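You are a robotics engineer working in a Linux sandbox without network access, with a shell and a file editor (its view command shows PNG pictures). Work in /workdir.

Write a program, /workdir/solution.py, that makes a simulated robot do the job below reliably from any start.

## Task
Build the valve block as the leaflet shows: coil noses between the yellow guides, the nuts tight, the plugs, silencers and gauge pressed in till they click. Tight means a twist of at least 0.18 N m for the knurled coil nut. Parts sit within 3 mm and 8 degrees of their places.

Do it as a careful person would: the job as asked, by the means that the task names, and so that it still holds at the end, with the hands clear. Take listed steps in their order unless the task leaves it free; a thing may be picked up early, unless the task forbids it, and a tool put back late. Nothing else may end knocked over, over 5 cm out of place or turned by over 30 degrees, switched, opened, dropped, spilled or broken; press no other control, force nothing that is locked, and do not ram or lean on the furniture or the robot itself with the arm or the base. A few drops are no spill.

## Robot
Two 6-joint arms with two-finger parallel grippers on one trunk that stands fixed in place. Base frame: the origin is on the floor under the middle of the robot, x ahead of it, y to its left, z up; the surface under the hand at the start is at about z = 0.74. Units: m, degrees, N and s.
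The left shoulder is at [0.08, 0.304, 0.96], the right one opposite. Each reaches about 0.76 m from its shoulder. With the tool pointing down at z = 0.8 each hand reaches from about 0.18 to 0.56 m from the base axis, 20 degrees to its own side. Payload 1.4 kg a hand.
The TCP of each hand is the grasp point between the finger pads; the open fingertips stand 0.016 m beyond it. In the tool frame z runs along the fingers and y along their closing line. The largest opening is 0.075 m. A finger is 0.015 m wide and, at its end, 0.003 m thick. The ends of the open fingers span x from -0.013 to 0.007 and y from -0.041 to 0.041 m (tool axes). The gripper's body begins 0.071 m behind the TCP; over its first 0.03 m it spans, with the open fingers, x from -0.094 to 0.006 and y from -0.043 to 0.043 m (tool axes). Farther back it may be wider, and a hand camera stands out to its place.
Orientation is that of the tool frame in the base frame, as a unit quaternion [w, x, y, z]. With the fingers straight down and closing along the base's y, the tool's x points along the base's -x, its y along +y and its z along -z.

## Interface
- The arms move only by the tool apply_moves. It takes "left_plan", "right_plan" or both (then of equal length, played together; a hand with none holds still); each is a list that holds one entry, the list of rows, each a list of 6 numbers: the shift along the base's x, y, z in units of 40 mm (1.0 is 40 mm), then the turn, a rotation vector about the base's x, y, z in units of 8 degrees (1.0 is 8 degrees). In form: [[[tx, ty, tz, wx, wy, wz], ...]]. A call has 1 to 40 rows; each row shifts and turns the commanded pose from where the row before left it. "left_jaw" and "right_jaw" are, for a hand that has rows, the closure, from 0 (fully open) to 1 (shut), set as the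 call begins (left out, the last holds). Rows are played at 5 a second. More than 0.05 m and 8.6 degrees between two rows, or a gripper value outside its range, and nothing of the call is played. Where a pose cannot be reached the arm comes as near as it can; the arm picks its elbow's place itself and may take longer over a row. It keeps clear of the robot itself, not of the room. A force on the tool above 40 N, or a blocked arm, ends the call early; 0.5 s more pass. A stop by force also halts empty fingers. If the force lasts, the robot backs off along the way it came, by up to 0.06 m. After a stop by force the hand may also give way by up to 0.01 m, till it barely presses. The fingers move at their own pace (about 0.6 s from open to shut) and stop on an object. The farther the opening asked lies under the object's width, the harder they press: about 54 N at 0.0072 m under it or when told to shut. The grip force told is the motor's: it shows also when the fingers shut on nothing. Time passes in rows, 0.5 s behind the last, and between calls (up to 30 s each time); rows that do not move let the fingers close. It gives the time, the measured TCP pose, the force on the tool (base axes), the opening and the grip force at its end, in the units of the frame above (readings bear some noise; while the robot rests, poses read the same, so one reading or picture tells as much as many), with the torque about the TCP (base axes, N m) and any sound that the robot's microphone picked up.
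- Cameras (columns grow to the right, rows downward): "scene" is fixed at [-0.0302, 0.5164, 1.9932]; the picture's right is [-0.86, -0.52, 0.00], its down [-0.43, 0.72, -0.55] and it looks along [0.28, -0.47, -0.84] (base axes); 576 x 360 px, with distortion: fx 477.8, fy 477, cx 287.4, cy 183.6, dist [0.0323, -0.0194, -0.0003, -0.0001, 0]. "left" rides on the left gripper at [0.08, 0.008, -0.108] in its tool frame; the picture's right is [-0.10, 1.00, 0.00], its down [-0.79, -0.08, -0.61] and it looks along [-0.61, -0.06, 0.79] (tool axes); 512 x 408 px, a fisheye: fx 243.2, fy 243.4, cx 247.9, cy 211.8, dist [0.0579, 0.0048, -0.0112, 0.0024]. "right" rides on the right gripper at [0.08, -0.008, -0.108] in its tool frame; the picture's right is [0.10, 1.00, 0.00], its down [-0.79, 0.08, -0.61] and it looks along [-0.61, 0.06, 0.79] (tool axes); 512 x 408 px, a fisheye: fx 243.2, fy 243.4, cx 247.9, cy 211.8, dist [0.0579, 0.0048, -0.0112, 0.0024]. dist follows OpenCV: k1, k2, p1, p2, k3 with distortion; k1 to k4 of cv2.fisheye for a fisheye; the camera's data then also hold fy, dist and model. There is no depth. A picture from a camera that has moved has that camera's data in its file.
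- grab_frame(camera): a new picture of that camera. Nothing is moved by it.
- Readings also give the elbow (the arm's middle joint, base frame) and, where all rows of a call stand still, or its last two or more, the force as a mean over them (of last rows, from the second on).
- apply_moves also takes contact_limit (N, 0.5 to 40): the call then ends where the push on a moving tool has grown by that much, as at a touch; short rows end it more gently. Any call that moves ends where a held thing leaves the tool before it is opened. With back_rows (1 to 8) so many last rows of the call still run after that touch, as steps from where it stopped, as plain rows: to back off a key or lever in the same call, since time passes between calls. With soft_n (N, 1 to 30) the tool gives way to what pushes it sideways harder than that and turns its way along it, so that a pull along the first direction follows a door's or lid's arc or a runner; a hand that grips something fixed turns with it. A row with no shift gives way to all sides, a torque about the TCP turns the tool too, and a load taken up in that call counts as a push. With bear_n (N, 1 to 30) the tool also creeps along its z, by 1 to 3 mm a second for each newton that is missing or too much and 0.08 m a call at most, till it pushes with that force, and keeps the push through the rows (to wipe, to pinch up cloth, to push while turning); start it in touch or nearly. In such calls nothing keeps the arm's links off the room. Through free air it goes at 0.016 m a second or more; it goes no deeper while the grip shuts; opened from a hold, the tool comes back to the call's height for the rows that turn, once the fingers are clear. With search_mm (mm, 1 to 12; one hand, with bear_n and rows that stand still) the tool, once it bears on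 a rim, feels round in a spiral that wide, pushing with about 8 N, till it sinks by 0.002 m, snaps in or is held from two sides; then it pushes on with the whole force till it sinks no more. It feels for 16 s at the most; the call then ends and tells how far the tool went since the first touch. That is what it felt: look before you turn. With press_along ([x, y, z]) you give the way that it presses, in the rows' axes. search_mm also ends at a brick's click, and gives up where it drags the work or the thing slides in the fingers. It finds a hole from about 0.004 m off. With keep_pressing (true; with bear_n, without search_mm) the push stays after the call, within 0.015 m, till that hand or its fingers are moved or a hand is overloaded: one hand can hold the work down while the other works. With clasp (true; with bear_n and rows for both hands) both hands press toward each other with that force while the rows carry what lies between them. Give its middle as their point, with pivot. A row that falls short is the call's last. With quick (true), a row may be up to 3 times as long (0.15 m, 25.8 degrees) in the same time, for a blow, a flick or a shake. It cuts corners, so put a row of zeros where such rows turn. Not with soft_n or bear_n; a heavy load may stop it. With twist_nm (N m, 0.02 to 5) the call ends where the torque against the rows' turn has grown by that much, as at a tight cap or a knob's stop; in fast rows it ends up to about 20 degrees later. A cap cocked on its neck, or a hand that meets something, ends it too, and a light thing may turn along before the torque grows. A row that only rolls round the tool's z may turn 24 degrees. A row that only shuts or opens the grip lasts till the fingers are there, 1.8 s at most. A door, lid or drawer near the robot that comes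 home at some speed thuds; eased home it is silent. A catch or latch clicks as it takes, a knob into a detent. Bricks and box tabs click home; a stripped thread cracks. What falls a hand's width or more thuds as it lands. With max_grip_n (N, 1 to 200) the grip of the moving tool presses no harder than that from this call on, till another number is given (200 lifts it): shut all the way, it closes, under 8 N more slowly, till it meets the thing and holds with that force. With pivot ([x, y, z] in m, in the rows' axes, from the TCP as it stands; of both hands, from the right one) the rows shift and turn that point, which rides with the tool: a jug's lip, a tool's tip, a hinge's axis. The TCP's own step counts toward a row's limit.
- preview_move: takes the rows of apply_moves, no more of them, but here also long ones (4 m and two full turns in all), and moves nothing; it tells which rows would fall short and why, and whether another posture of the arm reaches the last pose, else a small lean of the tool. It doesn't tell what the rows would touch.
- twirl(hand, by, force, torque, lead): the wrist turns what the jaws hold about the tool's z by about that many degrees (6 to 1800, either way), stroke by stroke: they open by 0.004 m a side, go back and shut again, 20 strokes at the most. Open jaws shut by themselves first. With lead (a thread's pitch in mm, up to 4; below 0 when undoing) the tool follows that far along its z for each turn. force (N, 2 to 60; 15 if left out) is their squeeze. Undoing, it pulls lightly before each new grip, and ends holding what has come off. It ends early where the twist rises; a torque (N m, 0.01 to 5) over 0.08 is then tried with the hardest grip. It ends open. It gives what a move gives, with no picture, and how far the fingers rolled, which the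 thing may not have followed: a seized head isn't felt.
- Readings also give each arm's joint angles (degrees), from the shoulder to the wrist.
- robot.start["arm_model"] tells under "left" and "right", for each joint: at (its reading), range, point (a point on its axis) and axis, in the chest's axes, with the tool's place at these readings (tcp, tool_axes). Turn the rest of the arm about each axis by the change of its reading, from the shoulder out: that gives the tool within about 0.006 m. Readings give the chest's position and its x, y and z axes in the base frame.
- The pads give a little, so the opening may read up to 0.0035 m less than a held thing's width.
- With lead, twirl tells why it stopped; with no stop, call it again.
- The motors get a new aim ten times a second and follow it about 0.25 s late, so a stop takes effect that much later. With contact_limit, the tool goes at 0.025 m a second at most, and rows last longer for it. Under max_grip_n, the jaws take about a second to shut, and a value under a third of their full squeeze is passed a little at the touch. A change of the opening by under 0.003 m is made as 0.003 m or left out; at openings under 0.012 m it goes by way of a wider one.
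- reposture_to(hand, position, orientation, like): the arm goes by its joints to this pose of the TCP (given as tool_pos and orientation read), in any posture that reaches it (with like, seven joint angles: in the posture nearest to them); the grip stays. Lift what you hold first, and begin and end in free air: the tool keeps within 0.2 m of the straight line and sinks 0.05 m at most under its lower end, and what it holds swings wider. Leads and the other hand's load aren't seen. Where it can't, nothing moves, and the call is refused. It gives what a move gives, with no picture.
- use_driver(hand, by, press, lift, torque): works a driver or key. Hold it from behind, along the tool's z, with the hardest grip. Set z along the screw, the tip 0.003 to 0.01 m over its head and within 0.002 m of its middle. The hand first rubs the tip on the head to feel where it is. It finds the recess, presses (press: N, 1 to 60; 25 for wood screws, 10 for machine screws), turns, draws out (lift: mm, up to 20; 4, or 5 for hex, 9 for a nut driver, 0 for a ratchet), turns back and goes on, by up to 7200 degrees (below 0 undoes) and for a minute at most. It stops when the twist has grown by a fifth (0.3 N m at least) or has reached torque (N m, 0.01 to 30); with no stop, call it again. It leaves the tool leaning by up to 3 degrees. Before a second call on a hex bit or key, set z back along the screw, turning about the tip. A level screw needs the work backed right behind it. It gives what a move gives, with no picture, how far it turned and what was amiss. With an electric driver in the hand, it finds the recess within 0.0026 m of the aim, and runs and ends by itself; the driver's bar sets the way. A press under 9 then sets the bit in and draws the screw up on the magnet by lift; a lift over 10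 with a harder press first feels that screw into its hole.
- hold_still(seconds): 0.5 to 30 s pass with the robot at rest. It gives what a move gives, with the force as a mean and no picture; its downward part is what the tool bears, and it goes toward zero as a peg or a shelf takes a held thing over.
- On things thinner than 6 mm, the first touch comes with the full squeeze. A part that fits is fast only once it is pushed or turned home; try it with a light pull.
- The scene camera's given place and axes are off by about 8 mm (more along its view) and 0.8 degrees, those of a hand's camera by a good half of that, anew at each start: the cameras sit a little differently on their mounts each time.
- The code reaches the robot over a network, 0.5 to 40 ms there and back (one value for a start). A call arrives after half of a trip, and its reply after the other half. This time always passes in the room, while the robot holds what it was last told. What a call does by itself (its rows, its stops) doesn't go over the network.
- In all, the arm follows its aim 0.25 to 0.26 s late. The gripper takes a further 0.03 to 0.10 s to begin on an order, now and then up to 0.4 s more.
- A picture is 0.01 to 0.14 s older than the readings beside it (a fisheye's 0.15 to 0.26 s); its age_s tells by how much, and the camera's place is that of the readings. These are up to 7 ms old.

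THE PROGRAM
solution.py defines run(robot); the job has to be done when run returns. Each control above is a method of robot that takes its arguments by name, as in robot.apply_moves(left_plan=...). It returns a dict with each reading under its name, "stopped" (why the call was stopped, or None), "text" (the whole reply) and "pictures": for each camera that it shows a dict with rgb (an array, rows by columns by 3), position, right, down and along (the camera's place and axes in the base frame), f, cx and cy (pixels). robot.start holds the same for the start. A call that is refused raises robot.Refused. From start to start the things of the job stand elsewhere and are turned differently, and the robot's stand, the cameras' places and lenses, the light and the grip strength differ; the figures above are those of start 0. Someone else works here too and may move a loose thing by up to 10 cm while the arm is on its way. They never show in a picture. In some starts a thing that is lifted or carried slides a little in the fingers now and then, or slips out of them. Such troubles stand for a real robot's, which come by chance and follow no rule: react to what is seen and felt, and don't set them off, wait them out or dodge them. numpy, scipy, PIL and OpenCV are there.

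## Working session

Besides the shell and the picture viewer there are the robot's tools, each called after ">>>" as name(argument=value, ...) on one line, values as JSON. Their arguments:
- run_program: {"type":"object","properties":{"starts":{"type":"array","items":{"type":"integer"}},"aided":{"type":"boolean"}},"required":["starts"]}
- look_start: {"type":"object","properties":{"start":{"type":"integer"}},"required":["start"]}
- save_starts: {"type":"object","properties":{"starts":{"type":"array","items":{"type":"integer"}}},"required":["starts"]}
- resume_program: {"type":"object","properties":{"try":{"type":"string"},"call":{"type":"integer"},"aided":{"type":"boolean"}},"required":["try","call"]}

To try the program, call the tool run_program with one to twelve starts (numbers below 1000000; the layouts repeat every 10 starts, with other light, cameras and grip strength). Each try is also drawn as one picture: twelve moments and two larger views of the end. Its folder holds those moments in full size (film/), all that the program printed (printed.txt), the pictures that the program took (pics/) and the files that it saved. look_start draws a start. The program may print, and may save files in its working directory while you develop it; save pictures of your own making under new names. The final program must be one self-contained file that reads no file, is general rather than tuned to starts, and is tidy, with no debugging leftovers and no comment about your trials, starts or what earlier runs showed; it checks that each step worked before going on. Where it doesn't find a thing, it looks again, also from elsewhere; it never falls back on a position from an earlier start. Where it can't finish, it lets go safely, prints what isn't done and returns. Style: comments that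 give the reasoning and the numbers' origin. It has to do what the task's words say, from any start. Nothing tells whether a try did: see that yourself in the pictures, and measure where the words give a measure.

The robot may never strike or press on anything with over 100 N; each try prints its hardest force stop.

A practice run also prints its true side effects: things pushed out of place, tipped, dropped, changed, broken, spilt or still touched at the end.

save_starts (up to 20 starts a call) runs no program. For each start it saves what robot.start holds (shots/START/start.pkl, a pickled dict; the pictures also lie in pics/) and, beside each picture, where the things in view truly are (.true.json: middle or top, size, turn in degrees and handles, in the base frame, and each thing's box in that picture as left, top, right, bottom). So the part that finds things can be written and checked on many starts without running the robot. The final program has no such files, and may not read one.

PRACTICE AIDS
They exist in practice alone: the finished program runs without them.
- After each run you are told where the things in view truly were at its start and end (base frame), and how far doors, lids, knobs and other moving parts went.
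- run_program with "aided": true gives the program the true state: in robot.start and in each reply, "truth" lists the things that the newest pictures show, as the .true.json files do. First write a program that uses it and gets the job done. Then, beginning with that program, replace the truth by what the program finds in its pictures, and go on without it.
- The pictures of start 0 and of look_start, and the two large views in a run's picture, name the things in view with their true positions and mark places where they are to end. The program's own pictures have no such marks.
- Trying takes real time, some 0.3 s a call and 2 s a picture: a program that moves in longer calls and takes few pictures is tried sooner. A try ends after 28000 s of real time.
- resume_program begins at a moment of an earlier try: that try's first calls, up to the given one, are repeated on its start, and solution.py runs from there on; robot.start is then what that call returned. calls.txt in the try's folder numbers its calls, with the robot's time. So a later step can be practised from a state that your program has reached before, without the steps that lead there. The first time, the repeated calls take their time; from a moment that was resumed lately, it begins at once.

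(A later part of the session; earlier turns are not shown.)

```bash
cd /workdir; cat src/10_geom.py src/20_vision.py src/25_search.py
```

```text
import contextlib
import functools
import itertools

import cv2
import numpy as np
from scipy.linalg import block_diag
from scipy.spatial.transform import Rotation

# ---------------------------------------------------------------------------
# Geometry.  Lengths are in mm and poses are 4x4 matrices; metres appear only
# where the robot is spoken to.
# ---------------------------------------------------------------------------

UP = np.array([0.0, 0.0, 1.0])
DEG = np.pi / 180


def rotation(vector):
    return cv2.Rodrigues(np.asarray(vector, float))[0]


def rotation_vector(matrix):
    return Rotation.from_matrix(matrix).as_rotvec()


def pose(position=(0, 0, 0), matrix=None):
    out = np.eye(4)
    out[:3, 3] = position
    if matrix is not None:
        out[:3, :3] = matrix
    return out


def upright(x, y, z, yaw=0.0):
    return pose((x, y, z), rotation(UP * yaw))


def inverse(p):
    return np.linalg.inv(p)


def carry(p, points):
    return np.asarray(points, float) @ p[:3, :3].T + p[:3, 3]


def nudge(six):
    """The pose of a shift (first three) and a rotation vector (last three)."""
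    return pose(six[:3], rotation(six[3:6]))


def as_six(p):
    return np.r_[p[:3, 3], rotation_vector(p[:3, :3])]


def shifted(p, shift):
    return pose(shift) @ p


def turned(p, vector, about):
    """The pose p, turned by a rotation vector about a point (outer frame)."""
    r = rotation(vector)
    return pose(about - r @ about, r) @ p


def moved(p, six):
    """The pose p, shifted and turned about its own origin along the outer axes."""
    return pose(p[:3, 3] + six[:3], rotation(six[3:6]) @ p[:3, :3])


def difference(p, q):
    """The six numbers that move q to p."""
    return np.r_[p[:3, 3] - q[:3, 3], rotation_vector(p[:3, :3] @ q[:3, :3].T)]


def blend(p, q, share):
    """The pose this share of the straight way from p to q."""
    return moved(p, share * difference(q, p))


def yaw_of(p):
    return np.arctan2(p[1, 0] - p[0, 1], p[0, 0] + p[1, 1])


def lean_of(p):
    return np.arccos(np.clip(p[2, 2], -1, 1))


def wrap(angle, period=2 * np.pi):
    return (angle + period / 2) % period - period / 2


def norm(v):
    return np.linalg.norm(v, axis=-1)


def unit(v):
    return v / np.maximum(norm(v), 1e-9)[..., None]


# ---------------------------------------------------------------------------
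# Pictures, and things modelled as boxes and upright cylinders.
# ---------------------------------------------------------------------------

# Measured in pictures balanced on the bench top: each material's colour (RGB) from above
# and as a wall, and the spread of its tones (see `tones`).
COLOURS = {
    "bench": ((108, 145, 176), (108, 145, 176), (0.22, 0.04, 0.02)),
    "alu": ((140, 145, 149), (71, 79, 83), (0.25, 0.04, 0.02)),
    "steel": ((102, 112, 116), (65, 72, 75), (0.3, 0.06, 0.02)),
    "plate": ((65, 70, 74), (37, 50, 62), (0.22, 0.04, 0.02)),
    "grey": ((110, 117, 125), (55, 64, 70), (0.22, 0.04, 0.02)),
    "black": ((48, 51, 54), (18, 21, 23), (0.22, 0.05, 0.02)),
    "hole": ((8, 8, 7), (8, 8, 7), (0.3, 0.35, 0.1)),
    "yellow": ((165, 141, 70), (76, 69, 32), (0.28, 0.2, 0.07)),
    "brass": ((120, 105, 55), (59, 53, 29), (0.28, 0.25, 0.08)),
    "blue": ((54, 84, 156), (16, 31, 62), (0.28, 0.2, 0.03)),
    "orange": ((192, 106, 51), (105, 58, 29), (0.22, 0.22, 0.06)),
    "white": ((198, 204, 206), (122, 132, 133), (0.22, 0.04, 0.02)),
    "label": ((130, 135, 138), (71, 77, 80), (0.3, 0.04, 0.02)),
    "lamp": ((185, 173, 127), (185, 173, 127), (0.25, 0.2, 0.05)),
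}
MATERIALS = list(COLOURS)
PALETTE, WALL_PALETTE, TONE_SPREAD = (np.array(column, float) for column in zip(*COLOURS.values()))
# Brightness and two colour differences; colour edges are the most telling ones.
OPPONENT = np.array([[0.33, 0.34, 0.33], [0.8, 0.0, -0.8], [-0.5, 1.0, -0.5]])
QUARTER_TURN = np.array([[0.0, 1.0], [-1.0, 0.0]])


class View:
    """One picture with its lens; `pose` is the camera's place in the world."""

    def __init__(self, picture, gain=None):
        self.focal = np.array([picture["f"], picture["fy"]])
        self.centre = np.array([picture["cx"], picture["cy"]])
        self.dist = np.array(picture["dist"], float)
        self.pose = pose(1000 * np.array(picture["position"]), Rotation.from_matrix(
            np.c_[picture["right"], picture["down"], picture["along"]]).as_matrix())
        rgb = picture["rgb"].astype(np.float32)
        rows, columns = np.indices(rgb.shape[:2])
        # The fisheye's corners are black beyond this radius.
        self.free = np.hypot(columns - self.centre[0], rows - self.centre[1]) < 276
        self.gain = self._balance(rgb) if gain is None else gain
        self.rgb = cv2.GaussianBlur(rgb, (0, 0), 0.6) * self.gain
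        self.image = self.rgb @ OPPONENT.T.astype(np.float32)

    def _balance(self, rgb):
        """Gains that give the bench, the largest bluish area, its standard colour."""
        pixels = cv2.blur(rgb, (5, 5))[::4, ::4][self.free[::4, ::4]] + 1
        blueness = np.log(pixels[:, 2] / pixels[:, 0])
        light = pixels[:, 2] > 0.5 * np.percentile(pixels[:, 2], 80)
        bench = pixels[light & (np.abs(blueness - np.percentile(blueness[light], 85)) < 0.12)]
        return (PALETTE[0] / np.median(bench[bench[:, 2] >= np.median(bench[:, 2])], axis=0)).astype(np.float32)

    def _bent(self, angle):
        k, square = self.dist, angle * angle
        return angle * (1 + square * (k[0] + square * (k[1] + square * (k[2] + square * k[3]))))

    def project_local(self, points):
        radius = np.maximum(np.hypot(points[..., 0], points[..., 1]), 1e-9)
        angle = np.minimum(np.arctan2(radius, points[..., 2]), 1.4)
        return points[..., :2] * (self._bent(angle) / radius)[..., None] * self.focal + self.centre

    def project(self, points):
        return self.project_local(carry(inverse(self.pose), points))

    def rays(self, pixels):
        """World directions of these pixels."""
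        flat = (np.asarray(pixels, float) - self.centre) / self.focal
        radius = np.maximum(norm(flat), 1e-9)
        angles = np.linspace(0, 1.4, 400)
        angle = np.interp(radius, self._bent(angles), angles)
        local = np.concatenate([flat * (np.sin(angle) / radius)[..., None], np.cos(angle)[..., None]], -1)
        return local @ self.pose[:3, :3].T

    def on_level(self, pixels, height):
        rays = self.rays(pixels)
        eye = self.pose[:3, 3]
        return eye + rays * ((height - eye[2]) / np.minimum(rays[..., 2], -0.02))[..., None]

    def sees(self, pixels):
        """Whether these pixels lie in the picture and are not hidden by the hand."""
        u, v = np.rint(pixels[..., 0]).astype(int), np.rint(pixels[..., 1]).astype(int)
        rows, columns = self.free.shape
        inside = (u >= 2) & (u < columns - 2) & (v >= 2) & (v < rows - 2)
        return inside & self.free[np.clip(v, 0, rows - 1), np.clip(u, 0, columns - 1)]

    def sample(self, pixels, image=None):
        image = self.image if image is None else image
        flat = pixels.reshape(-1, 2).astype(np.float32)
        # cv2.remap wants a map with short sides.
        grid = np.resize(flat, (len(flat) // 1024 + 1, 1024, 2))
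        values = cv2.remap(image, grid, None, cv2.INTER_LINEAR, borderMode=cv2.BORDER_REPLICATE)
        return values.reshape(-1, *image.shape[2:])[:len(flat)].reshape(*pixels.shape[:-1], *image.shape[2:])


def box(x, y, z, material):
    return (False, (x[0], y[0], z[0]), (x[1], y[1], z[1]), material)


def slab(x, y, half_x, half_y, z, material):
    return box((x - half_x, x + half_x), (y - half_y, y + half_y), z, material)


def rod(x, y, radius, z, material):
    return (True, (x - radius, y - radius, z[0]), (x + radius, y + radius, z[1]), material)


def mark(height):
    """The z range of a flat marking, such as the mouth of a bore."""
    return (height - 0.05, height + 0.05)


class Shape:
    """A union of boxes and upright cylinders."""

    def __init__(self, solids):
        self.round = np.array([s[0] for s in solids])
        self.low = np.array([s[1] for s in solids], float)
        self.high = np.array([s[2] for s in solids], float)
        self.material = np.array([MATERIALS.index(s[3]) for s in solids])
        self.middle, self.half = (self.low + self.high) / 2, (self.high - self.low) / 2
        self.height = self.high[:, 2].max()
        self.radius = np.where(self.round, norm(self.middle[:, :2]) + self.half[:, 0],
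                               norm(np.abs(self.middle[:, :2]) + self.half[:, :2])).max()
        self.bound = np.hypot(self.radius, self.height / 2)
        self.corners = np.array(list(itertools.product(*zip(self.low.min(0), self.high.max(0)))))
        self._lay_edges()

    def _lay_edges(self):
        """Points along all edges, as (solid, place in its unit box, direction)."""
        rows = []
        for i, half in enumerate(self.half):
            thin = half < 0.2
            if self.round[i]:
                count = int(np.clip(half[0] * 3, 12, 40))
                for a in np.arange(count) * 2 * np.pi / count:
                    rows += [(i, np.cos(a), np.sin(a), z, -np.sin(a), np.cos(a), 0) for z in (1, -1)[:2 - thin[2]]]
                continue
            for axis in np.flatnonzero(~thin):
                b, c = (axis + 1) % 3, (axis + 2) % 3
                count = int(np.clip(half[axis] * 0.7, 2, 10) + half[axis] / 8)
                for sb in (1, -1)[:2 - thin[b]]:
                    for sc in (1, -1)[:2 - thin[c]]:
                        for along in (np.arange(count) + 1) * 2 / (count + 1) - 1:
                            place = np.zeros(3)
                            place[[axis, b, c]] = along, sb, sc
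                            rows.append((i, *place, *np.eye(3)[axis]))
        self._edges = np.array(rows, float)

    def edges(self, eye):
        """Edge points with their directions, the cylinders' outlines from `eye` included."""
        rows = [self._edges]
        for i in np.flatnonzero(self.round & (self.half[:, 2] > 1)):
            to_eye = eye[:2] - self.middle[i, :2]
            spread = np.arccos(min(self.half[i, 0] / max(norm(to_eye), 1e-6), 1))
            count = int(np.clip(self.half[i, 2] * 0.8, 1, 10))
            for a in np.arctan2(to_eye[1], to_eye[0]) + np.array([-spread, spread]):
                rows.append([(i, np.cos(a), np.sin(a), z, 0, 0, 1)
                             for z in (np.arange(count) + 1) * 2 / (count + 1) - 1])
        rows = np.vstack(rows)
        solid = rows[:, 0].astype(int)
        return self.middle[solid] + rows[:, 1:4] * self.half[solid], rows[:, 4:], solid

    def cast(self, eye, rays):
        """Distance, material and surface normal where the rays first meet the shape."""
        rays = np.where(np.abs(rays) < 1e-9, 1e-9, rays)
        a, b = (self.low - eye)[None] / rays[:, None], (self.high - eye)[None] / rays[:, None]
        enter, leave = np.minimum(a, b), np.maximum(a, b)
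        if self.round.any():
            offset = eye[:2] - self.middle[self.round, :2]
            flat = (rays[:, :2] ** 2).sum(1)[:, None]
            mid = -(rays[:, :2] @ offset.T) / flat
            square = mid ** 2 - ((offset ** 2).sum(1) - self.half[self.round, 0] ** 2) / flat
            chord = np.where(square > 0, np.sqrt(np.abs(square)), -1e6)
            enter[:, self.round, :2] = (mid - chord)[..., None]
            leave[:, self.round, :2] = (mid + chord)[..., None]
        near = np.maximum(np.maximum(enter[..., 0], enter[..., 1]), enter[..., 2])
        far = np.minimum(np.minimum(leave[..., 0], leave[..., 1]), leave[..., 2])
        near[(near > far) | (near < 0)] = np.inf
        solid, each = near.argmin(1), np.arange(len(rays))
        distance = near[each, solid]
        axis = enter[each, solid].argmax(1)
        normal = -np.eye(3)[axis] * np.sign(rays)
        wall = self.round[solid] & (axis < 2) & np.isfinite(distance)
        normal[wall] = unit((eye + rays[wall] * distance[wall, None] - self.middle[solid[wall]]) * (1, 1, 0))
        return distance, self.material[solid], normal

    def depth(self, up):
        """How far the shape reaches below its origin when this direction of its own points up."""
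        level = np.where(self.round, self.half[:, 0] * norm(up[:2]), self.half[:, :2] @ np.abs(up[:2]))
        return max(0, *(level + self.half[:, 2] * abs(up[2]) - self.middle @ up))

    def clearance(self, points):
        """Distance from each point to the shape; below zero inside it."""
        offset = np.abs(points[:, None] - self.middle)
        gap = offset - self.half
        gap[:, self.round, 0] = norm(offset[:, self.round, :2]) - self.half[self.round, 0]
        gap[:, self.round, 1] = -1e3
        return (norm(np.maximum(gap, 0)) + np.minimum(gap.max(2), 0)).min(1)


class Body:
    """A shape at a place in the world."""

    def __init__(self, name, shape, place, state="loose"):
        self.name, self.shape, self.pose, self.state = name, shape, place, state

    @property
    def position(self):
        return self.pose[:3, 3]

    @property
    def middle(self):
        return carry(self.pose, UP * self.shape.height / 2)


def cast(view, bodies, rays):
    """Distance, material, normal and body number that these rays from the camera meet."""
    eye = view.pose[:3, 3]
    distance = np.full(len(rays), np.inf)
    material, owner = np.zeros(len(rays), int), np.full(len(rays), -1)
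    normal = np.tile(UP, (len(rays), 1))
    for number, body in enumerate(bodies):
        near = np.flatnonzero(norm(np.cross(rays, body.middle - eye)) < body.shape.bound)
        if not len(near):
            continue
        turn = body.pose[:3, :3]
        d, m, n = body.shape.cast((eye - body.position) @ turn, rays[near] @ turn)
        first = d < distance[near]
        hit = near[first]
        distance[hit], material[hit], normal[hit], owner[hit] = d[first], m[first], n[first] @ turn.T, number
    return distance, material, normal, owner


def shaded(material, normal):
    """Expected colour: the light comes from above, so walls are darker than tops."""
    up = np.clip(normal[:, 2:], 0, 1)
    return PALETTE[material] * up + WALL_PALETTE[material] * (1 - up)


def visible_edges(view, body, scene):
    """The body's edge points that the camera sees, each with the colour step expected across it."""
    eye = view.pose[:3, 3]
    local, along, solid = body.shape.edges(carry(inverse(body.pose), eye))
    points = carry(body.pose, local)
    pixels = view.project(points)
    keep = np.flatnonzero(view.sees(pixels))
    keep = keep[cast(view, scene, unit(points[keep] - eye))[0] > norm(points[keep] - eye) - 0.4]
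    local, along, solid, points, pixels = local[keep], along[keep], solid[keep], points[keep], pixels[keep]
    tangent = view.project(points + 0.5 * along @ body.pose[:3, :3].T) - pixels
    across = unit(tangent) @ QUARTER_TURN
    (d0, m0, n0, _), (d1, m1, n1, _) = (cast(view, scene, view.rays(pixels + s * across)) for s in (-1.3, 1.3))
    step = (shaded(m1, n1) - shaded(m0, n0)) @ OPPONENT.T
    # Where two flush faces of one material meet there is nothing to see.
    flush = (m0 == m1) & ((n0 * n1).sum(1) > 0.9) & (np.abs(np.minimum(d0, 1e4) - np.minimum(d1, 1e4)) < 8)
    keep = ~flush & (norm(tangent) > 0.12)
    # The sign of a step between like greys depends on the lamps, so it is left open.
    step[(m0 == m1) | (norm(step) < 35)] = 0
    return local[keep], along[keep], step[keep], solid[keep]


def seek_edges(view, pixels, across, step, reach):
    """How far each expected edge lies from its pixel, along `across`, and how clear it is (0 to 1)."""
    offsets = np.arange(-np.ceil(reach) - 1.5, np.ceil(reach) + 1.6, 0.5)
    line = pixels[:, None] + offsets[:, None] * across[:, None]
    beside = across[:, None, ::-1] * (1, -1)
    profile = sum(view.sample(line + s * beside) for s in (-1, 0, 1)) / 3
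    slope = profile[:, 4:] - profile[:, :-4]
    size = norm(slope)
    agree = (slope * unit(step)[:, None]).sum(2)
    score = np.where(norm(step)[:, None] > 0, np.maximum(agree, 0) ** 2 / (size + 1e-6), 0.6 * size)
    level = (profile[:, 4:, 0] + profile[:, :-4, 0]) / 2 + 40
    left, mid, right = score[:, :-2], score[:, 1:-1], score[:, 2:]
    clear = (mid / level[:, 1:-1]) * ((mid >= left) & (mid > right) & view.sees(line[:, 3:-3]))
    best = (np.sqrt(clear) * np.exp(-0.5 * (offsets[3:-3] / (0.8 * reach)) ** 2)).argmax(1)
    at = np.arange(len(best)), best
    fine = 0.25 * (left[at] - right[at]) / np.minimum(left[at] - 2 * mid[at] + right[at], -1e-6)
    return offsets[3:-3][best] + np.clip(fine, -0.3, 0.3), np.clip((clear[at] - 0.03) / 0.15, 0, 1)


def edge_terms(view, points, along, step, reach):
    """Pixel misses of world edge points, their clearness, and pixels per mm of motion."""
    pixels = view.project(points)
    across = unit(view.project(points + 0.5 * along) - pixels) @ QUARTER_TURN
    miss, clear = seek_edges(view, pixels, across, step, reach)
    gain = np.stack([((view.project(points + 0.1 * e) - pixels) * across).sum(1) * 10 for e in np.eye(3)], 1)
    return miss, clear, gain


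def best_shift(view, scene, bodies, reach):
    """The level shift of these bodies, within `reach`, at which their edges agree best with the picture."""
    edges = [visible_edges(view, body, scene) for body in bodies]
    points = np.vstack([carry(body.pose, edge[0]) for body, edge in zip(bodies, edges)])
    along = np.vstack([edge[1] @ body.pose[:3, :3].T for body, edge in zip(bodies, edges)])
    step = np.vstack([edge[2] for edge in edges])
    keep = np.flatnonzero(norm(step) > 0)
    keep = keep[::len(keep) // 400 + 1]
    points, along, step = points[keep], along[keep], unit(step[keep])
    across = 2.5 * unit(view.project(points + 0.5 * along) - view.project(points)) @ QUARTER_TURN
    grid = np.arange(-reach, reach + 1, 2.0)
    shifts = np.stack(np.meshgrid(grid, grid, [0]), -1).reshape(-1, 3)
    pixels = view.project(points + shifts[:, None])
    a, b = view.sample(pixels - across), view.sample(pixels + across)
    agree = ((b - a) * step).sum(2) / ((a[..., 0] + b[..., 0]) / 2 + 40)
    score = (np.clip(agree, -0.1, 0.25) * view.sees(pixels)).sum(1)
    # Along a lone straight edge all shifts are equally good; the least is taken.
    return shifts[((score + 1) * (1 - 0.15 * norm(shifts) / reach)).argmax()]


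def robust_step(rows, miss, clear, reach, prior, offset):
    """Least squares for the edge misses, with outliers weighted down and a Gaussian prior."""
    change = np.zeros(rows.shape[1])
    for width in np.geomspace(reach, max(0.3 * reach, 0.6), 5):
        # Neighbouring points share their errors, so each counts as one of 1 px.
        weight = clear / (1 + ((miss - rows @ change) / width) ** 2) ** 2
        information = rows.T @ (rows * weight[:, None])
        change = np.linalg.solve(information + prior, rows.T @ (weight * miss) - prior @ offset)
    return change, information


def spread(shift=(0, 0, 0), degrees=(0, 0, 0), axes=np.eye(3)):
    """The covariance of a pose with these deviations along and about the given axes."""
    both = block_diag(axes, axes)
    return both @ np.diag(np.r_[np.maximum(shift, 1e-3), np.maximum(degrees, 1e-3) * DEG] ** 2) @ both.T


FIXED = spread()


def fit(view, scene, free, camera_covariance=FIXED, reaches=(6, 4, 2.5, 1.5, 1.5), earlier=()):
    """Move bodies, and the camera if it is given a covariance, till their edges match the picture.

    `free` maps each body to be matched to the covariance of its place, in its own axes.
    With `earlier` views of the same scene, the covariance is that of all cameras together.
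    Gives each body's share of edge points that were found, the number that were looked
    for, and what the picture tells about the camera's place (an information matrix).
    """
    views, bodies = [view, *earlier], list(free)
    prior = block_diag(*(np.linalg.inv(covariance) for covariance in (camera_covariance, *free.values())))
    offset = np.zeros(len(prior))
    slot = {thing: slice(6 * k, 6 * k + 6) for k, thing in enumerate(views + bodies)}
    pairs = list(itertools.product(views, bodies))
    for stage, reach in enumerate(reaches):
        if stage % 2 == 0:
            edges = [visible_edges(seer, body, scene) for seer, body in pairs]
        rows, misses, clears, weights = [], [], [], []
        for (seer, body), (local, along, step, _) in zip(pairs, edges):
            points, turn = carry(body.pose, local), body.pose[:3, :3]
            miss, clear, gain = edge_terms(seer, points, along @ turn.T, step, reach)
            row = np.zeros((len(miss), len(prior)))
            row[:, slot[seer]] = -np.c_[gain, np.cross(points - seer.pose[:3, 3], gain)]
            row[:, slot[body]] = np.c_[gain @ turn, np.cross(local, gain @ turn)]
            # The points of one body share the errors of its model, and far points those of the lens.
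            weight = np.minimum(1, 220 / norm(points - seer.pose[:3, 3])) ** 3 * min(1, 150 / max(len(miss), 1))
            rows.append(row), misses.append(miss), clears.append(clear), weights.append(weight * clear)
        change, information = robust_step(np.vstack(rows), np.concatenate(misses), np.concatenate(weights),
                                          reach, prior, offset)
        offset += change
        for seer in views:
            seer.pose = moved(seer.pose, change[slot[seer]])
        for body in bodies:
            body.pose = body.pose @ nudge(change[slot[body]])
    count = {body: len(miss) for body, miss in zip(bodies, misses)}
    share = {body: ((np.abs(miss - row @ change) < 0.9) & (clear > 0.15)).sum() / max(len(miss), 1)
             for body, row, miss, clear in zip(bodies, rows, misses, clears)}
    total = information + prior
    posterior = total[:6, :6] - total[:6, 6:] @ np.linalg.solve(total[6:, 6:], total[6:, :6])
    return share, count, posterior - np.linalg.inv(camera_covariance[:6, :6])
# ---------------------------------------------------------------------------
# Finding things by their colours.  Edges give a place to a fraction of a
# millimetre, but only from nearby; colours find it from anywhere.
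# ---------------------------------------------------------------------------

def tones(rgb):
    """Brightness and two colour ratios as logarithms, so that shade changes only the first."""
    log = np.log(rgb + 15)
    return np.stack([log.mean(-1), log[..., 0] - log[..., 2], log[..., 1] - (log[..., 0] + log[..., 2]) / 2], -1)


# A surface is a material seen either as a wall (even number) or from above (odd).
# The hand's shadow takes up to 0.3 off the brightness, and walls take on some of the bench's blue.
SURFACE_TONES = tones(np.stack([WALL_PALETTE, PALETTE], 1).reshape(-1, 3)) - (0.15, 0, 0)
SURFACE_SPREAD = np.stack([np.maximum(TONE_SPREAD, (0.3, 0.08, 0.025)), np.maximum(TONE_SPREAD, (0.3, 0, 0))], 1).reshape(-1, 3)


def surface_of(material, normal):
    return 2 * material + (normal[..., 2] > 0.5)


def likeness(tone, surface):
    """The density of these tones on that surface; long tails allow for glints and shadows."""
    spread = SURFACE_SPREAD[surface]
    return (1 + (((tone - SURFACE_TONES[surface]) / spread) ** 2).sum(-1) / 8) ** -5.5 / spread.prod(-1)


def commonness(tone):
    """The density of these tones on any surface at all."""
    return np.mean([likeness(tone, s) for s in range(len(SURFACE_TONES))], axis=0) + 2


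def search(view, scene, shape, places, reach, cell, count=4):
    """The best matches, as (score, pose), of the shape shifted level from any of these poses.

    The picture is flattened onto the level of the shape's middle, where a shift of the
    thing is a shift of its image.  `scene` is what else is known to be there.  The score
    is the mean gain in log likelihood over the thing's pixels, times their area in mm^2.
    """
    eye = view.pose[:3, 3]
    middle = np.mean([carry(p, UP * shape.height / 2) for p in places], axis=0)
    corners = np.vstack([carry(p, shape.corners) for p in places])
    if eye[2] < corners[:, 2].max() + 15:
        return []
    cover = eye + (corners - eye) * ((middle[2] - eye[2]) / (corners[:, 2:] - eye[2])) - middle
    half, slide = np.ceil(np.abs(cover[:, :2]).max(0) / cell).astype(int) + 3, int(np.ceil(reach / cell))
    x, y = (np.arange(-n - slide, n + slide + 1) * cell for n in half)
    ground = middle + np.stack([*np.meshgrid(x, y, indexing="ij"), np.zeros((len(x), len(y)))], -1)
    pixels, rays = view.project(ground), unit(ground - eye)
    tone, seen = tones(view.sample(pixels, view.rgb)), view.sees(pixels)
    depth, material, normal, _ = cast(view, scene, rays.reshape(-1, 3))
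    background = surface_of(material, normal).reshape(seen.shape)
    seen &= depth.reshape(seen.shape) > norm(ground - eye) - 1.5 * shape.bound
    if not seen.any():
        return []
    if shape.bound < 50:
        # A small thing may lie wholly in the hand's shadow, which darkens its surroundings as much.
        tone[..., 0] -= np.clip(np.median((tone - SURFACE_TONES[background])[seen, 0]) + 0.1, -0.6, 0)
    known, common = likeness(tone, background), commonness(tone)

    @functools.lru_cache(None)
    def evidence(surface):
        """Without the thing, a pixel shows the known scene or something unknown, at even odds."""
        like = known if surface is None else likeness(tone, surface)
        return (np.log((0.9 * like + 0.1 * common) / (0.5 * known + 0.5 * common)) * seen).astype(np.float32)

    window = rays[slide:len(x) - slide, slide:len(y) - slide]
    matches = []
    for place in places:
        turn = place[:3, :3]
        distance, material, normal = shape.cast((eye - place[:3, 3]) @ turn, window.reshape(-1, 3) @ turn)
        inside = np.isfinite(distance).reshape(window.shape[:2]).astype(np.uint8)
        surfaces = surface_of(material, normal @ turn.T).reshape(inside.shape)
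        masks = {s: inside * (surfaces == s) for s in np.unique(surfaces[inside > 0])}
        masks[None] = cv2.dilate(inside, np.ones((7, 7))) - cv2.dilate(inside, np.ones((3, 3)))
        score = sum(cv2.matchTemplate(evidence(s), mask.astype(np.float32), cv2.TM_CCORR) for s, mask in masks.items())
        peaks = np.argwhere(score == cv2.dilate(score, np.ones((7, 7))))
        for i, j in peaks[np.argsort(-score[tuple(peaks.T)])[:count]]:
            matches.append((score[i, j] * cell ** 2, shifted(place, ((i - slide) * cell, (j - slide) * cell, 0))))
    return sorted(matches, key=lambda match: -match[0])


def distinct(matches, distance, angle, count):
    """The best matches that differ from each other in place or in turn."""
    kept = []
    for score, place in matches:
        gaps = [difference(place, other) for _, other in kept]
        if all(norm(gap[:3]) > distance or norm(gap[3:]) > angle for gap in gaps):
            kept.append((score, place))
            if len(kept) == count:
                break
    return kept
```

```bash
cd /workdir; cat src/30_things.py src/40_kinematics.py src/45_hand.py src/50_arm.py
```

```text
# ---------------------------------------------------------------------------
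# The things of the job, measured from close-up pictures.  Each has its origin
# in the middle of its foot; a coil has it on the axis of its bore.  The feet
# are chamfered, so that their edges show a little above the origin.
# ---------------------------------------------------------------------------

VALVES = (-58.0, 0.0, 58.0)      # x of the three valves along the manifold
STEM_Y, SOCKET_Y = 26.2, -38.0
EXHAUSTS = ((118.3, 3.1), (118.3, 43.1))
GAUGE_PORT = (-118.1, 22.1)
NESTS = (-60.0, 0.0, 60.0)       # x of the places along a holder
HOLDER_PLATE = slab(0, 0, 88, 64, (1.5, 10), "grey")
LEAFLET_ON_STAND = pose((0, 0, 6), rotation((0, 30 * DEG, 0)))
BENCH_TOP = 740.0


def well(x, y, outer, inner, z, material):
    """The four walls of a rectangular socket."""
    mid, half = np.add(outer, inner) / 2, np.subtract(outer, inner) / 2
    return ([slab(x + s * mid[0], y, half[0], outer[1], z, material) for s in (-1, 1)]
            + [slab(x, y + s * mid[1], outer[0], half[1], z, material) for s in (-1, 1)])


def manifold_solids():
    solids = [slab(0, 0, 150, 66, (0, 10), "plate"),
              box((-86.9, 86.9), (-57.1, -10.6), (10, 41), "grey"),
              box((-94.4, 94.4), (-10.6, 56.5), (10, 40.7), "alu"),
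              box((-137.5, 137.5), (-10.6, 56.5), (10, 32.5), "alu"),
              rod(*GAUGE_PORT, 9.5, (32.5, 44.3), "brass"), rod(*GAUGE_PORT, 9.5, (44.3, 47), "black"),
              rod(*GAUGE_PORT, 6, mark(47), "hole")]
    solids += [rod(x, -43.1, 4, mark(13.1), "alu") for x in (-125.1, 125.1)]
    for port in EXHAUSTS:
        solids += [rod(*port, 8.5, (32.5, 45.7), "brass"), rod(*port, 8.6, (45.7, 46.2), "blue"),
                   rod(*port, 3.85, mark(46.2), "hole")]
    for x in VALVES:
        solids += [box((x - 15.7, x + 15.7), (-8.3, 53.5), (40.7, 62.7), "alu"),
                   rod(x, STEM_Y, 4.7, (62.7, 87.4), "steel"), rod(x, STEM_Y, 4.2, (87.4, 101.4), "steel")]
        solids += [slab(x + s * 10.2, 4.6, 2.25, 4.8, (62.7, 71.3), "yellow") for s in (-1, 1)]
        solids += [rod(x + s * 10, 49, 1.3, mark(63), "hole") for s in (-1, 1)]
        solids += well(x, SOCKET_Y, (10.3, 7.3), (7.3, 4.3), (41, 49.3), "black")
    return solids


def fittings_holder_solids():
    solids = [HOLDER_PLATE]
    for x in NESTS:
        solids += well(x, -35.8, (11, 8), (8.2, 5.1), (10, 17.8), "grey")
        solids.append(rod(x, 30.5, 9.2 if x > 0 else 8.3, (10, 24.5), "grey"))
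    return solids


SHAPES = {
    "manifold": Shape(manifold_solids()),
    "fittings holder": Shape(fittings_holder_solids()),
    "solenoid holder": Shape([HOLDER_PLATE] + [rod(x, y, 3.6, (10, 18), "grey") for x in NESTS for y in (-35.5, 36)]),
    "holder": Shape([HOLDER_PLATE]),
    "leaflet": Shape([slab(1, 0, 1, 211, (0, 302), "white")]),
    "coil": Shape([box((-11.8, 11.8), (-14.9, 14.8), (0.7, 30), "black"), box((-7, 7), (-26.8, -14.9), (0.5, 21.8), "grey"),
                   rod(0, 0, 5.4, mark(30), "hole")]
                  + [box(mark(s * 11.8), (-10.1, 10.1), (7.9, 24.3), "label") for s in (-1, 1)]),
    "nut": Shape([rod(0, 0, 12.2, (4.3, 16), "yellow"), rod(0, 0, 8.5, (0, 4.3), "yellow"),
                  rod(0, 0, 4.3, mark(16), "hole")]),
    "plug": Shape([slab(0, 0, 10.3, 7.5, (8.8, 27.9), "orange"), slab(0, 0, 7, 3.8, (0.9, 8.8), "black"),
                   rod(0, 0, 3, mark(29.3), "lamp")]),
    "silencer": Shape([rod(0, 0, 7.7, (19.2, 44.9), "white"), rod(0, 0, 7.8, (14.2, 19.2), "blue"),
                       rod(0, 0, 3.8, (0.6, 14.2), "blue")]),
    "gauge": Shape([rod(0, 0, 18.6, (22.7, 42.5), "black"), rod(0, 0, 18.5, mark(42.5), "white"),
                    rod(0, 0, 4.8, (0.9, 22.7), "brass")]),
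}

# The leaflet's steps in their order: each part's pose when it is home, in the manifold's frame.
SEATS = {
    "coil": [upright(x, STEM_Y, 62.6) for x in VALVES],
    "nut": [upright(x, STEM_Y, 92.5) for x in VALVES],
    "plug": [upright(x, SOCKET_Y, 41) for x in VALVES],
    "silencer": [upright(*port, 33.4) for port in EXHAUSTS],
    "gauge": [upright(*GAUGE_PORT, 33.4)],
}
# For each kind: its height over its seat when it stands on the rim, the height under which
# it has surely entered, and the push that makes it enter.
ENTRY = {"coil": (39.5, 33, 4), "nut": (9.8, 8.3, 4), "plug": (8.3, 4.5, 20), "silencer": (13, 8, 6), "gauge": (14, 9, 6)}
# ---------------------------------------------------------------------------
# The arm's geometry.  Joint angles (rad) are: azimuth, three pitches, the
# wrist's lean out of the arm's plane, and the roll.  Everything takes stacks.
# ---------------------------------------------------------------------------

# From robot.start["arm_model"]: link lengths, the forearm's kink, and the TCP
# as seen from the point where the last two axes cross.
SHOULDER_OUT, UPPER_ARM, FOREARM, WRIST_DROP, KINK = 20.0, 264.0, 252.2, 74.0, 13.76 * DEG
TCP_FROM_WRIST = np.array([44.0, 0.0, 166.0])
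JOINT_LOW = np.array([-140, -88, 24, -88, -88, -118]) * DEG     # the elbow is kept 10 degrees short of straight
JOINT_HIGH = np.array([140, 118, 175, 88, 88, 118]) * DEG


def _plane(azimuth):
    c, s = np.cos(azimuth), np.sin(azimuth)
    return np.stack([c, s, 0 * c], -1), np.stack([-s, c, 0 * c], -1)


def _pitched(out, pitch):
    return out * np.sin(pitch)[..., None] + UP * np.cos(pitch)[..., None]


def forward(shoulder, q):
    """The tool's pose, and a point on each joint's axis with its direction."""
    q = np.moveaxis(np.asarray(q, float), -1, 0)
    out, side = _plane(q[0])
    pitch = q[1] + q[2] + q[3]
    root = shoulder + SHOULDER_OUT * out
    elbow = root + UPPER_ARM * _pitched(out, q[1])
    knuckle = elbow + FOREARM * _pitched(out, q[1] + q[2] - KINK)
    ahead, back = _pitched(out, pitch), _pitched(out, pitch + np.pi / 2)
    wrist = knuckle + WRIST_DROP * ahead
    z = ahead * np.cos(q[4])[..., None] + side * np.sin(q[4])[..., None]
    x = back * np.cos(q[5])[..., None] + np.cross(z, back) * np.sin(q[5])[..., None]
    tool = np.zeros(q.shape[1:] + (4, 4))
    tool[..., :3, :] = np.stack([x, np.cross(z, x), z, wrist + TCP_FROM_WRIST[0] * x + TCP_FROM_WRIST[2] * z], -1)
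    tool[..., 3, 3] = 1
    points = np.stack([shoulder + 0 * out, root, elbow, knuckle, wrist, wrist], -2)
    return tool, points, np.stack([UP + 0 * out, side, side, side, -back, z], -2)


def joints_for(shoulder, tool):
    """Elbow-up joint angles for tool poses; out of reach, the elbow's is beyond its range."""
    x, z = tool[..., :3, 0], tool[..., :3, 2]
    wrist = tool[..., :3, 3] - tool[..., :3, :3] @ TCP_FROM_WRIST - shoulder
    azimuth = np.arctan2(wrist[..., 1], wrist[..., 0])
    out, side = _plane(azimuth)
    lean = np.arcsin(np.clip((z * side).sum(-1), -1, 1))
    pitch = np.arctan2((z * out).sum(-1), z[..., 2]) % (2 * np.pi)
    back = _pitched(out, pitch + np.pi / 2)
    roll = np.arctan2((x * np.cross(z, back)).sum(-1), (x * back).sum(-1))
    span = wrist - SHOULDER_OUT * out - WRIST_DROP * _pitched(out, pitch)
    cosine = ((span ** 2).sum(-1) - UPPER_ARM ** 2 - FOREARM ** 2) / (2 * UPPER_ARM * FOREARM)
    bend = np.arccos(np.clip(cosine, -1, 1)) - np.maximum(cosine - 1, 0)
    upper = (np.arctan2((span * out).sum(-1), span[..., 2])
             - np.arctan2(FOREARM * np.sin(bend), UPPER_ARM + FOREARM * np.cos(bend)))
    return np.stack([azimuth, upper, bend + KINK, pitch - upper - bend - KINK, lean, roll], -1)


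def within_limits(q):
    """The nearest allowed angles; an elbow that is bent more keeps the wrist's direction and the hand's pitch."""
    short = np.maximum(JOINT_LOW[2] - q[..., 2:3], 0)
    return np.clip(q + short * (0, -0.49, 1, -0.51, 0, 0), JOINT_LOW, JOINT_HIGH)


def jacobian(points, axes, at):
    """Shift of the point `at` (first three rows) and turn (last three) per radian of each joint."""
    return np.swapaxes(np.concatenate([np.cross(axes, at[..., None, :] - points), axes], -1), -1, -2)


class Calibration:
    """Where the tool truly is for given joint readings, learnt from what the camera sees.

    The readings' error is nearly all a constant offset of each joint, together with a shift
    and lean of the whole arm.  About 0.7 mm and 0.15 degrees remain, which `local` takes
    up around the place of the last picture.
    """

    PRIOR = np.r_[np.array([8, 2, 2, 3, 3, 3]) * DEG, 40, 40, 8, 0.7 * DEG, 0.7 * DEG]
    REMAINDER = np.diag(np.r_[[0.8] * 3, [0.17 * DEG] * 3] ** 2)

    def __init__(self, shoulder, mount):
        self.shoulder, self.mount = shoulder, mount
        self.error, self.covariance = np.zeros(11), np.diag(self.PRIOR ** 2)
        self.base, self.local = np.eye(4), np.eye(4)
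        self.sightings = []

    def tool(self, q):
        return self.local @ self.base @ forward(self.shoulder, q + self.error[:6])[0]

    def joints(self, tool):
        return joints_for(self.shoulder, inverse(self.local @ self.base) @ tool) - self.error[:6]

    def _camera(self, q):
        """The camera's pose without `local`, and how it moves with each error."""
        tool, points, axes = forward(self.shoulder, q + self.error[:6])
        camera = tool @ self.mount
        lean = jacobian(np.tile(self.shoulder, (2, 1)), np.eye(3)[:2], camera[:3, 3])
        return self.base @ camera, np.c_[jacobian(points, axes, camera[:3, 3]), np.eye(6)[:, :3], lean]

    def camera(self, q):
        """The camera's likeliest pose and its covariance."""
        camera, rows = self._camera(q)
        return self.local @ camera, rows @ self.covariance @ rows.T + self.REMAINDER

    def cameras(self, postures):
        """The camera's poses in nearby postures, and their joint covariance.

        They share nearly all of their error; each has little of its own but the first joint's backlash.
        """
        poses, rows = zip(*map(self._camera, postures))
        pivot = np.tile(poses[0][:3, 3], (3, 1))
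        shared = np.vstack([np.c_[np.eye(6)[:, :3], jacobian(pivot, np.eye(3), place[:3, 3])] for place in poses])
        own = [spread([0.15] * 3, [0.04] * 3) + np.outer(row[:, 0], row[:, 0]) * (0.1 * DEG) ** 2 for row in rows]
        return [self.local @ place for place in poses], shared @ spread([3] * 3, [0.3] * 3) @ shared.T + block_diag(*own)

    def learn(self, q, camera, information):
        """Take in a camera pose that a picture gave, and fit the errors to all such sightings."""
        weight = information @ np.linalg.inv(np.eye(6) + self.REMAINDER @ information)
        # Near repeats tell nothing new; the newest stands for them.
        self.sightings = [s for s in self.sightings if np.abs(s[0] - q).max() > 4 * DEG] + [(q, camera, weight)]
        for _ in range(3):
            normal = np.diag(self.PRIOR ** -2)
            gradient = -normal @ self.error
            for joints, seen, weight in self.sightings:
                expected, rows = self._camera(joints)
                miss = difference(seen, expected)
                trust = weight / (1 + miss @ weight @ miss / 200) if len(self.sightings) > 4 else weight
                normal, gradient = normal + rows.T @ trust @ rows, gradient + rows.T @ trust @ miss
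            self.covariance = np.linalg.inv(normal)
            self.error = self.error + self.covariance @ gradient
            self.base = shifted(turned(np.eye(4), np.r_[self.error[9:], 0], self.shoulder), self.error[6:9])
        self.local = camera @ inverse(self._camera(q)[0])
# ---------------------------------------------------------------------------
# The hand as its own camera sees it.  Figures are the right hand's, in the tool
# frame, measured from pictures at several openings; the left is its mirror image.
# ---------------------------------------------------------------------------

FULL_OPENING = 75.0
# Corners of a finger, with y counted outward from its pad.
TIP, KNEE = np.array([7.38, 2.73, 15.5]), np.array([7.4, 7.51, -11.66])
HIP, ROOT = np.array([7.87, 24.48, -53.9]), np.array([9.97, 22.57, -62.22])
BACK_TIP, BACK_ROOT = np.array([-4.98, -0.46, 13.19]), np.array([-52.25, 2.36, -38.28])
# Edges of the open gripper's rack and housing that show between the fingers.
HOUSING_EDGES = np.array([[[9.38, -6.39, -64.82], [9.21, -24.59, -64.69]],
                          [[7.45, -2.67, -73.77], [5.51, -2.5, -70.16]],
                          [[1.01, 9.33, -70.64], [1.96, -1.84, -71.12]]])


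def on_finger(points, opening, finger):
    return (np.asarray(points, float) + (0, opening / 2, 0)) * (1, finger, 1)


def between(a, b, count):
    return a + np.linspace(0, 1, count)[:, None] * (np.asarray(b) - a)


def hand_outline(mirror):
    """Points on the open hand's outline, with directions such that the dark side is the same."""
    lines = [(*edge, count, 1) for edge, count in zip(HOUSING_EDGES, (8, 4, 6))]
    for finger in (1, -1):
        tip, knee, hip, root, back, heel = on_finger([TIP, KNEE, HIP, ROOT, BACK_TIP, BACK_ROOT], FULL_OPENING, finger)
        lines += [(tip, knee, 8, -finger), (knee, hip, 10, -finger), (hip, root, 3, -finger),
                  (0.85 * heel + 0.15 * back, back, 12, -finger)]
    flip = np.array([1, mirror, 1])
    return (np.vstack([between(a, b, count + 2)[1:-1] for a, b, count, _ in lines]) * flip,
            np.vstack([np.tile(unit(b - a) * sense * mirror, (count, 1)) for a, b, count, sense in lines]) * flip)


def find_mount(pictures, nominal, mirror):
    """The camera's true pose in the tool frame, from where the open fingers show in its pictures."""
    views = [View(picture) for picture in pictures]
    points, along = hand_outline(mirror)
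    steps = np.arange(-12, 12.1, 1.5)
    shifts = np.stack(np.meshgrid(steps, steps, steps), -1).reshape(-1, 3)
    contrast = 0
    for view in views:
        view.pose = nominal
        across = unit(view.project(points + 0.5 * along) - view.project(points)) @ QUARTER_TURN
        pixels, light = view.project(points - shifts[:, None]), np.log(view.image[..., 0] + 10)
        contrast += np.clip(view.sample(pixels + 2.5 * across, light) - view.sample(pixels - 2.5 * across, light),
                            -0.2, 0.5).mean(1)
    offset = np.r_[shifts[contrast.argmax()], 0, 0, 0]
    # The mounts scatter by about 4 mm and half a degree.
    prior = np.diag(1 / np.array([4, 4, 4, 0.008, 0.008, 0.008]) ** 2)
    for reach in (5, 3, 2, 1.5, 1.5):
        terms = []
        for view in views:
            view.pose = moved(nominal, offset)
            terms.append(edge_terms(view, points, along, np.tile([80.0, 0, 0], (len(points), 1)), reach))
        miss, clear, gain = (np.concatenate(term) for term in zip(*terms))
        rows = -np.c_[gain, np.cross(np.tile(points, (len(views), 1)) - views[0].pose[:3, 3], gain)]
        offset = offset + robust_step(rows, miss, 4 * clear / len(views), reach, prior, offset)[0]
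    return moved(nominal, offset)


def hide_hand(view, mount, opening):
    """Take the hand's own pixels, and a rim of 2 px, out of what the view may use."""
    waist = np.array([-28, 1, KNEE[2]])
    pieces = [[(10, y, z) for y in (-62, 62) for z in (-62, -140)] + [(-94, y, -62) for y in (-62, 62)]]
    for finger in (1, -1):
        pieces += [on_finger([TIP, KNEE, TIP * (1, 0, 1), KNEE * (1, 0, 1), BACK_TIP + (0, 0, 2.5), waist], opening, finger),
                   on_finger([KNEE, HIP, ROOT, KNEE * (1, 0, 1), ROOT * (1, 0, 1), waist, (-74, 3, ROOT[2])], opening, finger)]
    hand = np.zeros(view.free.shape, np.uint8)
    for corners in map(np.array, pieces):
        points = np.vstack([between(a, b, 5) for a in corners for b in corners])
        cv2.fillConvexPoly(hand, cv2.convexHull(np.rint(view.project_local(carry(inverse(mount), points))).astype(np.int32)), 1)
    view.free &= cv2.dilate(hand, cv2.getStructuringElement(cv2.MORPH_ELLIPSE, (5, 5))) == 0
# ---------------------------------------------------------------------------
# Moving an arm.  In plain rows the joints act as known springs, so a force can
# be set by where the command is put.
# ---------------------------------------------------------------------------

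class Trouble(Exception):
    """A step did not come off; the job looks again and plans anew."""


class Unreachable(Trouble):
    """No pose or way was found, and nothing has moved."""


# N mm per rad, from the force read while a hand was led against the bench.
JOINT_STIFFNESS = np.array([80, 80, 80, 10, 10, 10]) * 1000.0
FULL_SQUEEZE = 200      # this number lifts the limit on the grip


def hand_down(azimuth, tilt):
    """The tool's axes with a level closing line, the fingers tilted from straight down toward an azimuth."""
    return rotation(UP * azimuth) @ rotation((0, -tilt, 0)) @ np.diag([-1.0, 1.0, -1.0])


class Arm:
    def __init__(self, robot, side):
        self.robot, self.side = robot, side
        self.mirror = 1 if side == "right" else -1
        model = robot.start["arm_model"][side]
        self.shoulder = 1000 * (np.array(robot.start["chest position"]) + (*model["point"][0][:2], model["point"][1][2]))
        # The part in the fingers, and its pose in the tool frame: now, and as it was taken.
        self.held, self.grip, self.first_grip = None, None, None
        self.gain, self.heard = None, ""
        self._read(robot.start)
        self.first_picture = robot.start["pictures"][side]
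        self.calibration = Calibration(self.shoulder, inverse(self.reading) @ View(self.first_picture).pose)
        self.rebase()

    def _call(self, control, **arguments):
        try:
            reply = control(**arguments)
        except self.robot.Refused as refusal:
            raise Trouble(f"refused: {refusal}") from None
        self._read(reply)
        return reply

    def _read(self, reply):
        w, x, y, z = reply[self.side + "_orientation"]
        self.reading = pose(1000 * np.array(reply[self.side + "_tool_pos"]), Rotation.from_quat([x, y, z, w]).as_matrix())
        self.q = joints_for(self.shoulder, self.reading)
        self.opening = 1000 * reply[self.side + "_width"]
        self.force = np.array(reply[self.side + "_wrist_force"])
        self.joint_angles = reply[self.side + "_joint angles"]
        self.heard += " ".join(line for line in reply["text"].splitlines() if line.startswith("heard"))
        if self.held:
            self.held.pose = self.tool @ self.grip

    def rebase(self):
        """Rows are steps from the command, which is not told; sending the arm to where it is makes it known."""
        self.command = self.reading
        x, y, z, w = Rotation.from_matrix(self.command[:3, :3]).as_quat()
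        self._call(self.robot.reposture_to, hand=self.side, position=list(self.command[:3, 3] / 1000),
                   orientation=[w, x, y, z], like=self.joint_angles)

    @property
    def tool(self):
        return self.calibration.tool(self.q)

    @property
    def aim(self):
        """The commanded joint angles."""
        return joints_for(self.shoulder, self.command)

    def play(self, path, opening=None, **options):
        """Command these joint angles, one set to a row; too long a step is split.

        Gives False where a limit on the twist ended the move; any other stop is trouble.
        """
        poses = [self.command]
        for goal in forward(self.shoulder, within_limits(np.array(path)))[0]:
            start, step = poses[-1], difference(goal, poses[-1])
            count = int(max(norm(step[:3]) / 45, norm(step[3:]) / (8.4 * DEG))) + 1
            poses += [blend(start, goal, (k + 1) / count) for k in range(count)]
        if opening is not None:
            options[self.side + "_jaw"] = float(np.clip(1 - opening / FULL_OPENING, 0, 1))
        for first in range(0, len(poses) - 1, 40):
            batch = poses[first:first + 41]
            rows = [(difference(b, a) / np.repeat([40, 8 * DEG], 3)).round(7).tolist() for a, b in zip(batch, batch[1:])]
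            stopped = self._call(self.robot.apply_moves, **{self.side + "_plan": [rows]}, **options)["stopped"]
            self.command = batch[-1]
            if stopped:
                self.rebase()
            # No part is as thin as 10 mm where it is held.
            if self.held and self.opening < 10:
                self.held.state, self.held = "lost", None
                raise Trouble("the part slipped out of the fingers")
            if stopped and "torque grew" in stopped:
                return False
            if stopped:
                raise Trouble(stopped)
        return True

    def set_opening(self, opening, squeeze=FULL_SQUEEZE):
        self.play([self.q], opening, max_grip_n=squeeze)

    def line(self, *goals, step=10.0):
        """Joint angles along straight lines from the tool's pose through these, `step` mm apart."""
        start, tools = self.tool, []
        for goal in goals:
            way = difference(goal, start)
            count = int(max(norm(way[:3]), 200 * norm(way[3:])) / step) + 1
            tools += [blend(start, goal, (k + 1) / count) for k in range(count)]
            start = goal
        return self.calibration.joints(np.array(tools))

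    def glide(self, *goals, step=10.0, opening=None):
        """Two still rows at the end let the arm come to rest before a picture is taken."""
        path = self.line(*goals, step=step)
        self.play([*path, path[-1], path[-1]], opening)

    def settle(self, goal, point, across, along, tries=5):
        """Bring a point of the tool frame within these distances (level, upright) of its goal.

        The joints stick and slip by about a millimetre, so this takes a few goes; to
        correct the whole miss at each would make the hand swing up and down.
        """
        for _ in range(tries):
            miss = carry(goal, point) - carry(self.tool, point)
            if norm(miss[:2]) < across and abs(miss[2]) < along:
                return
            strain = np.clip(self.aim - self.q, -0.8 * DEG, 0.8 * DEG)
            self.play([self.q + strain + 0.7 * (self.calibration.joints(goal) - self.q)] * 4)

    def bearing(self, q, force):
        """The command at which the held part's foot, at joint angles q, pushes down with this force."""
        tool, points, axes = forward(self.shoulder, q + self.calibration.error[:6])
        return q - force * jacobian(points, axes, carry(tool, self.grip[:3, 3]))[2] / JOINT_STIFFNESS

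    def press(self, goal, force, step=2.0):
        """Lower the held part to this pose of the tool, push with a force, and ease off to 2 N.

        The joints that move it sideways keep their strain, so that they stay put.
        """
        path = self.line(goal, step=step) + np.clip(self.aim - self.q, -0.3 * DEG, 0.3 * DEG) * (1, 0, 0, 0, 1, 1)
        forces = [*np.linspace(0, force, int(force / 4) + 3)[1:], force, force, force, force / 2 + 1, 2, 2]
        self.play([*path, *(self.bearing(path[-1], f) for f in forces)])

    def holds_fast(self):
        """Whether the held part stays down under a light pull: 14 mm of command, about 6 N."""
        q, start = self.q, self.tool[2, 3]
        pull = 14 / (self.calibration.tool(self.bearing(q, -1))[2, 3] - start)
        self.play([self.bearing(q, -share * pull) for share in (0.2, 0.4, 0.6, 0.8, 1, 1, 1)])
        fast = self.tool[2, 3] - start < 3.5
        self.play([self.q] * 2)
        return fast

    def feel_in(self, force, reach):
        """Let the robot feel for the hole under the held part and push it in with this force."""
        down = -UP @ (self.calibration.local @ self.calibration.base)[:3, :3]
        self._call(self.robot.apply_moves, **{self.side + "_plan": [[[0] * 6] * 3]}, bear_n=force, search_mm=reach,
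                   press_along=down.tolist())
        self.rebase()

    def picture(self):
        return self.robot.grab_frame(camera=self.side)["pictures"][self.side]

    def meet_camera(self, pictures):
        """Learn the camera's colours from a picture of the bench, and its place from the open fingers."""
        self.gain = View(pictures[0]).gain
        self.calibration.mount = find_mount([self.first_picture, *pictures], self.calibration.mount, self.mirror)

    def view(self, picture, q, opening):
        """The picture, with its camera where the calibration puts it."""
        view = View(picture, self.gain)
        hide_hand(view, self.calibration.mount, opening)
        view.q = q
        view.pose, view.covariance = self.calibration.camera(q)
        return view
```

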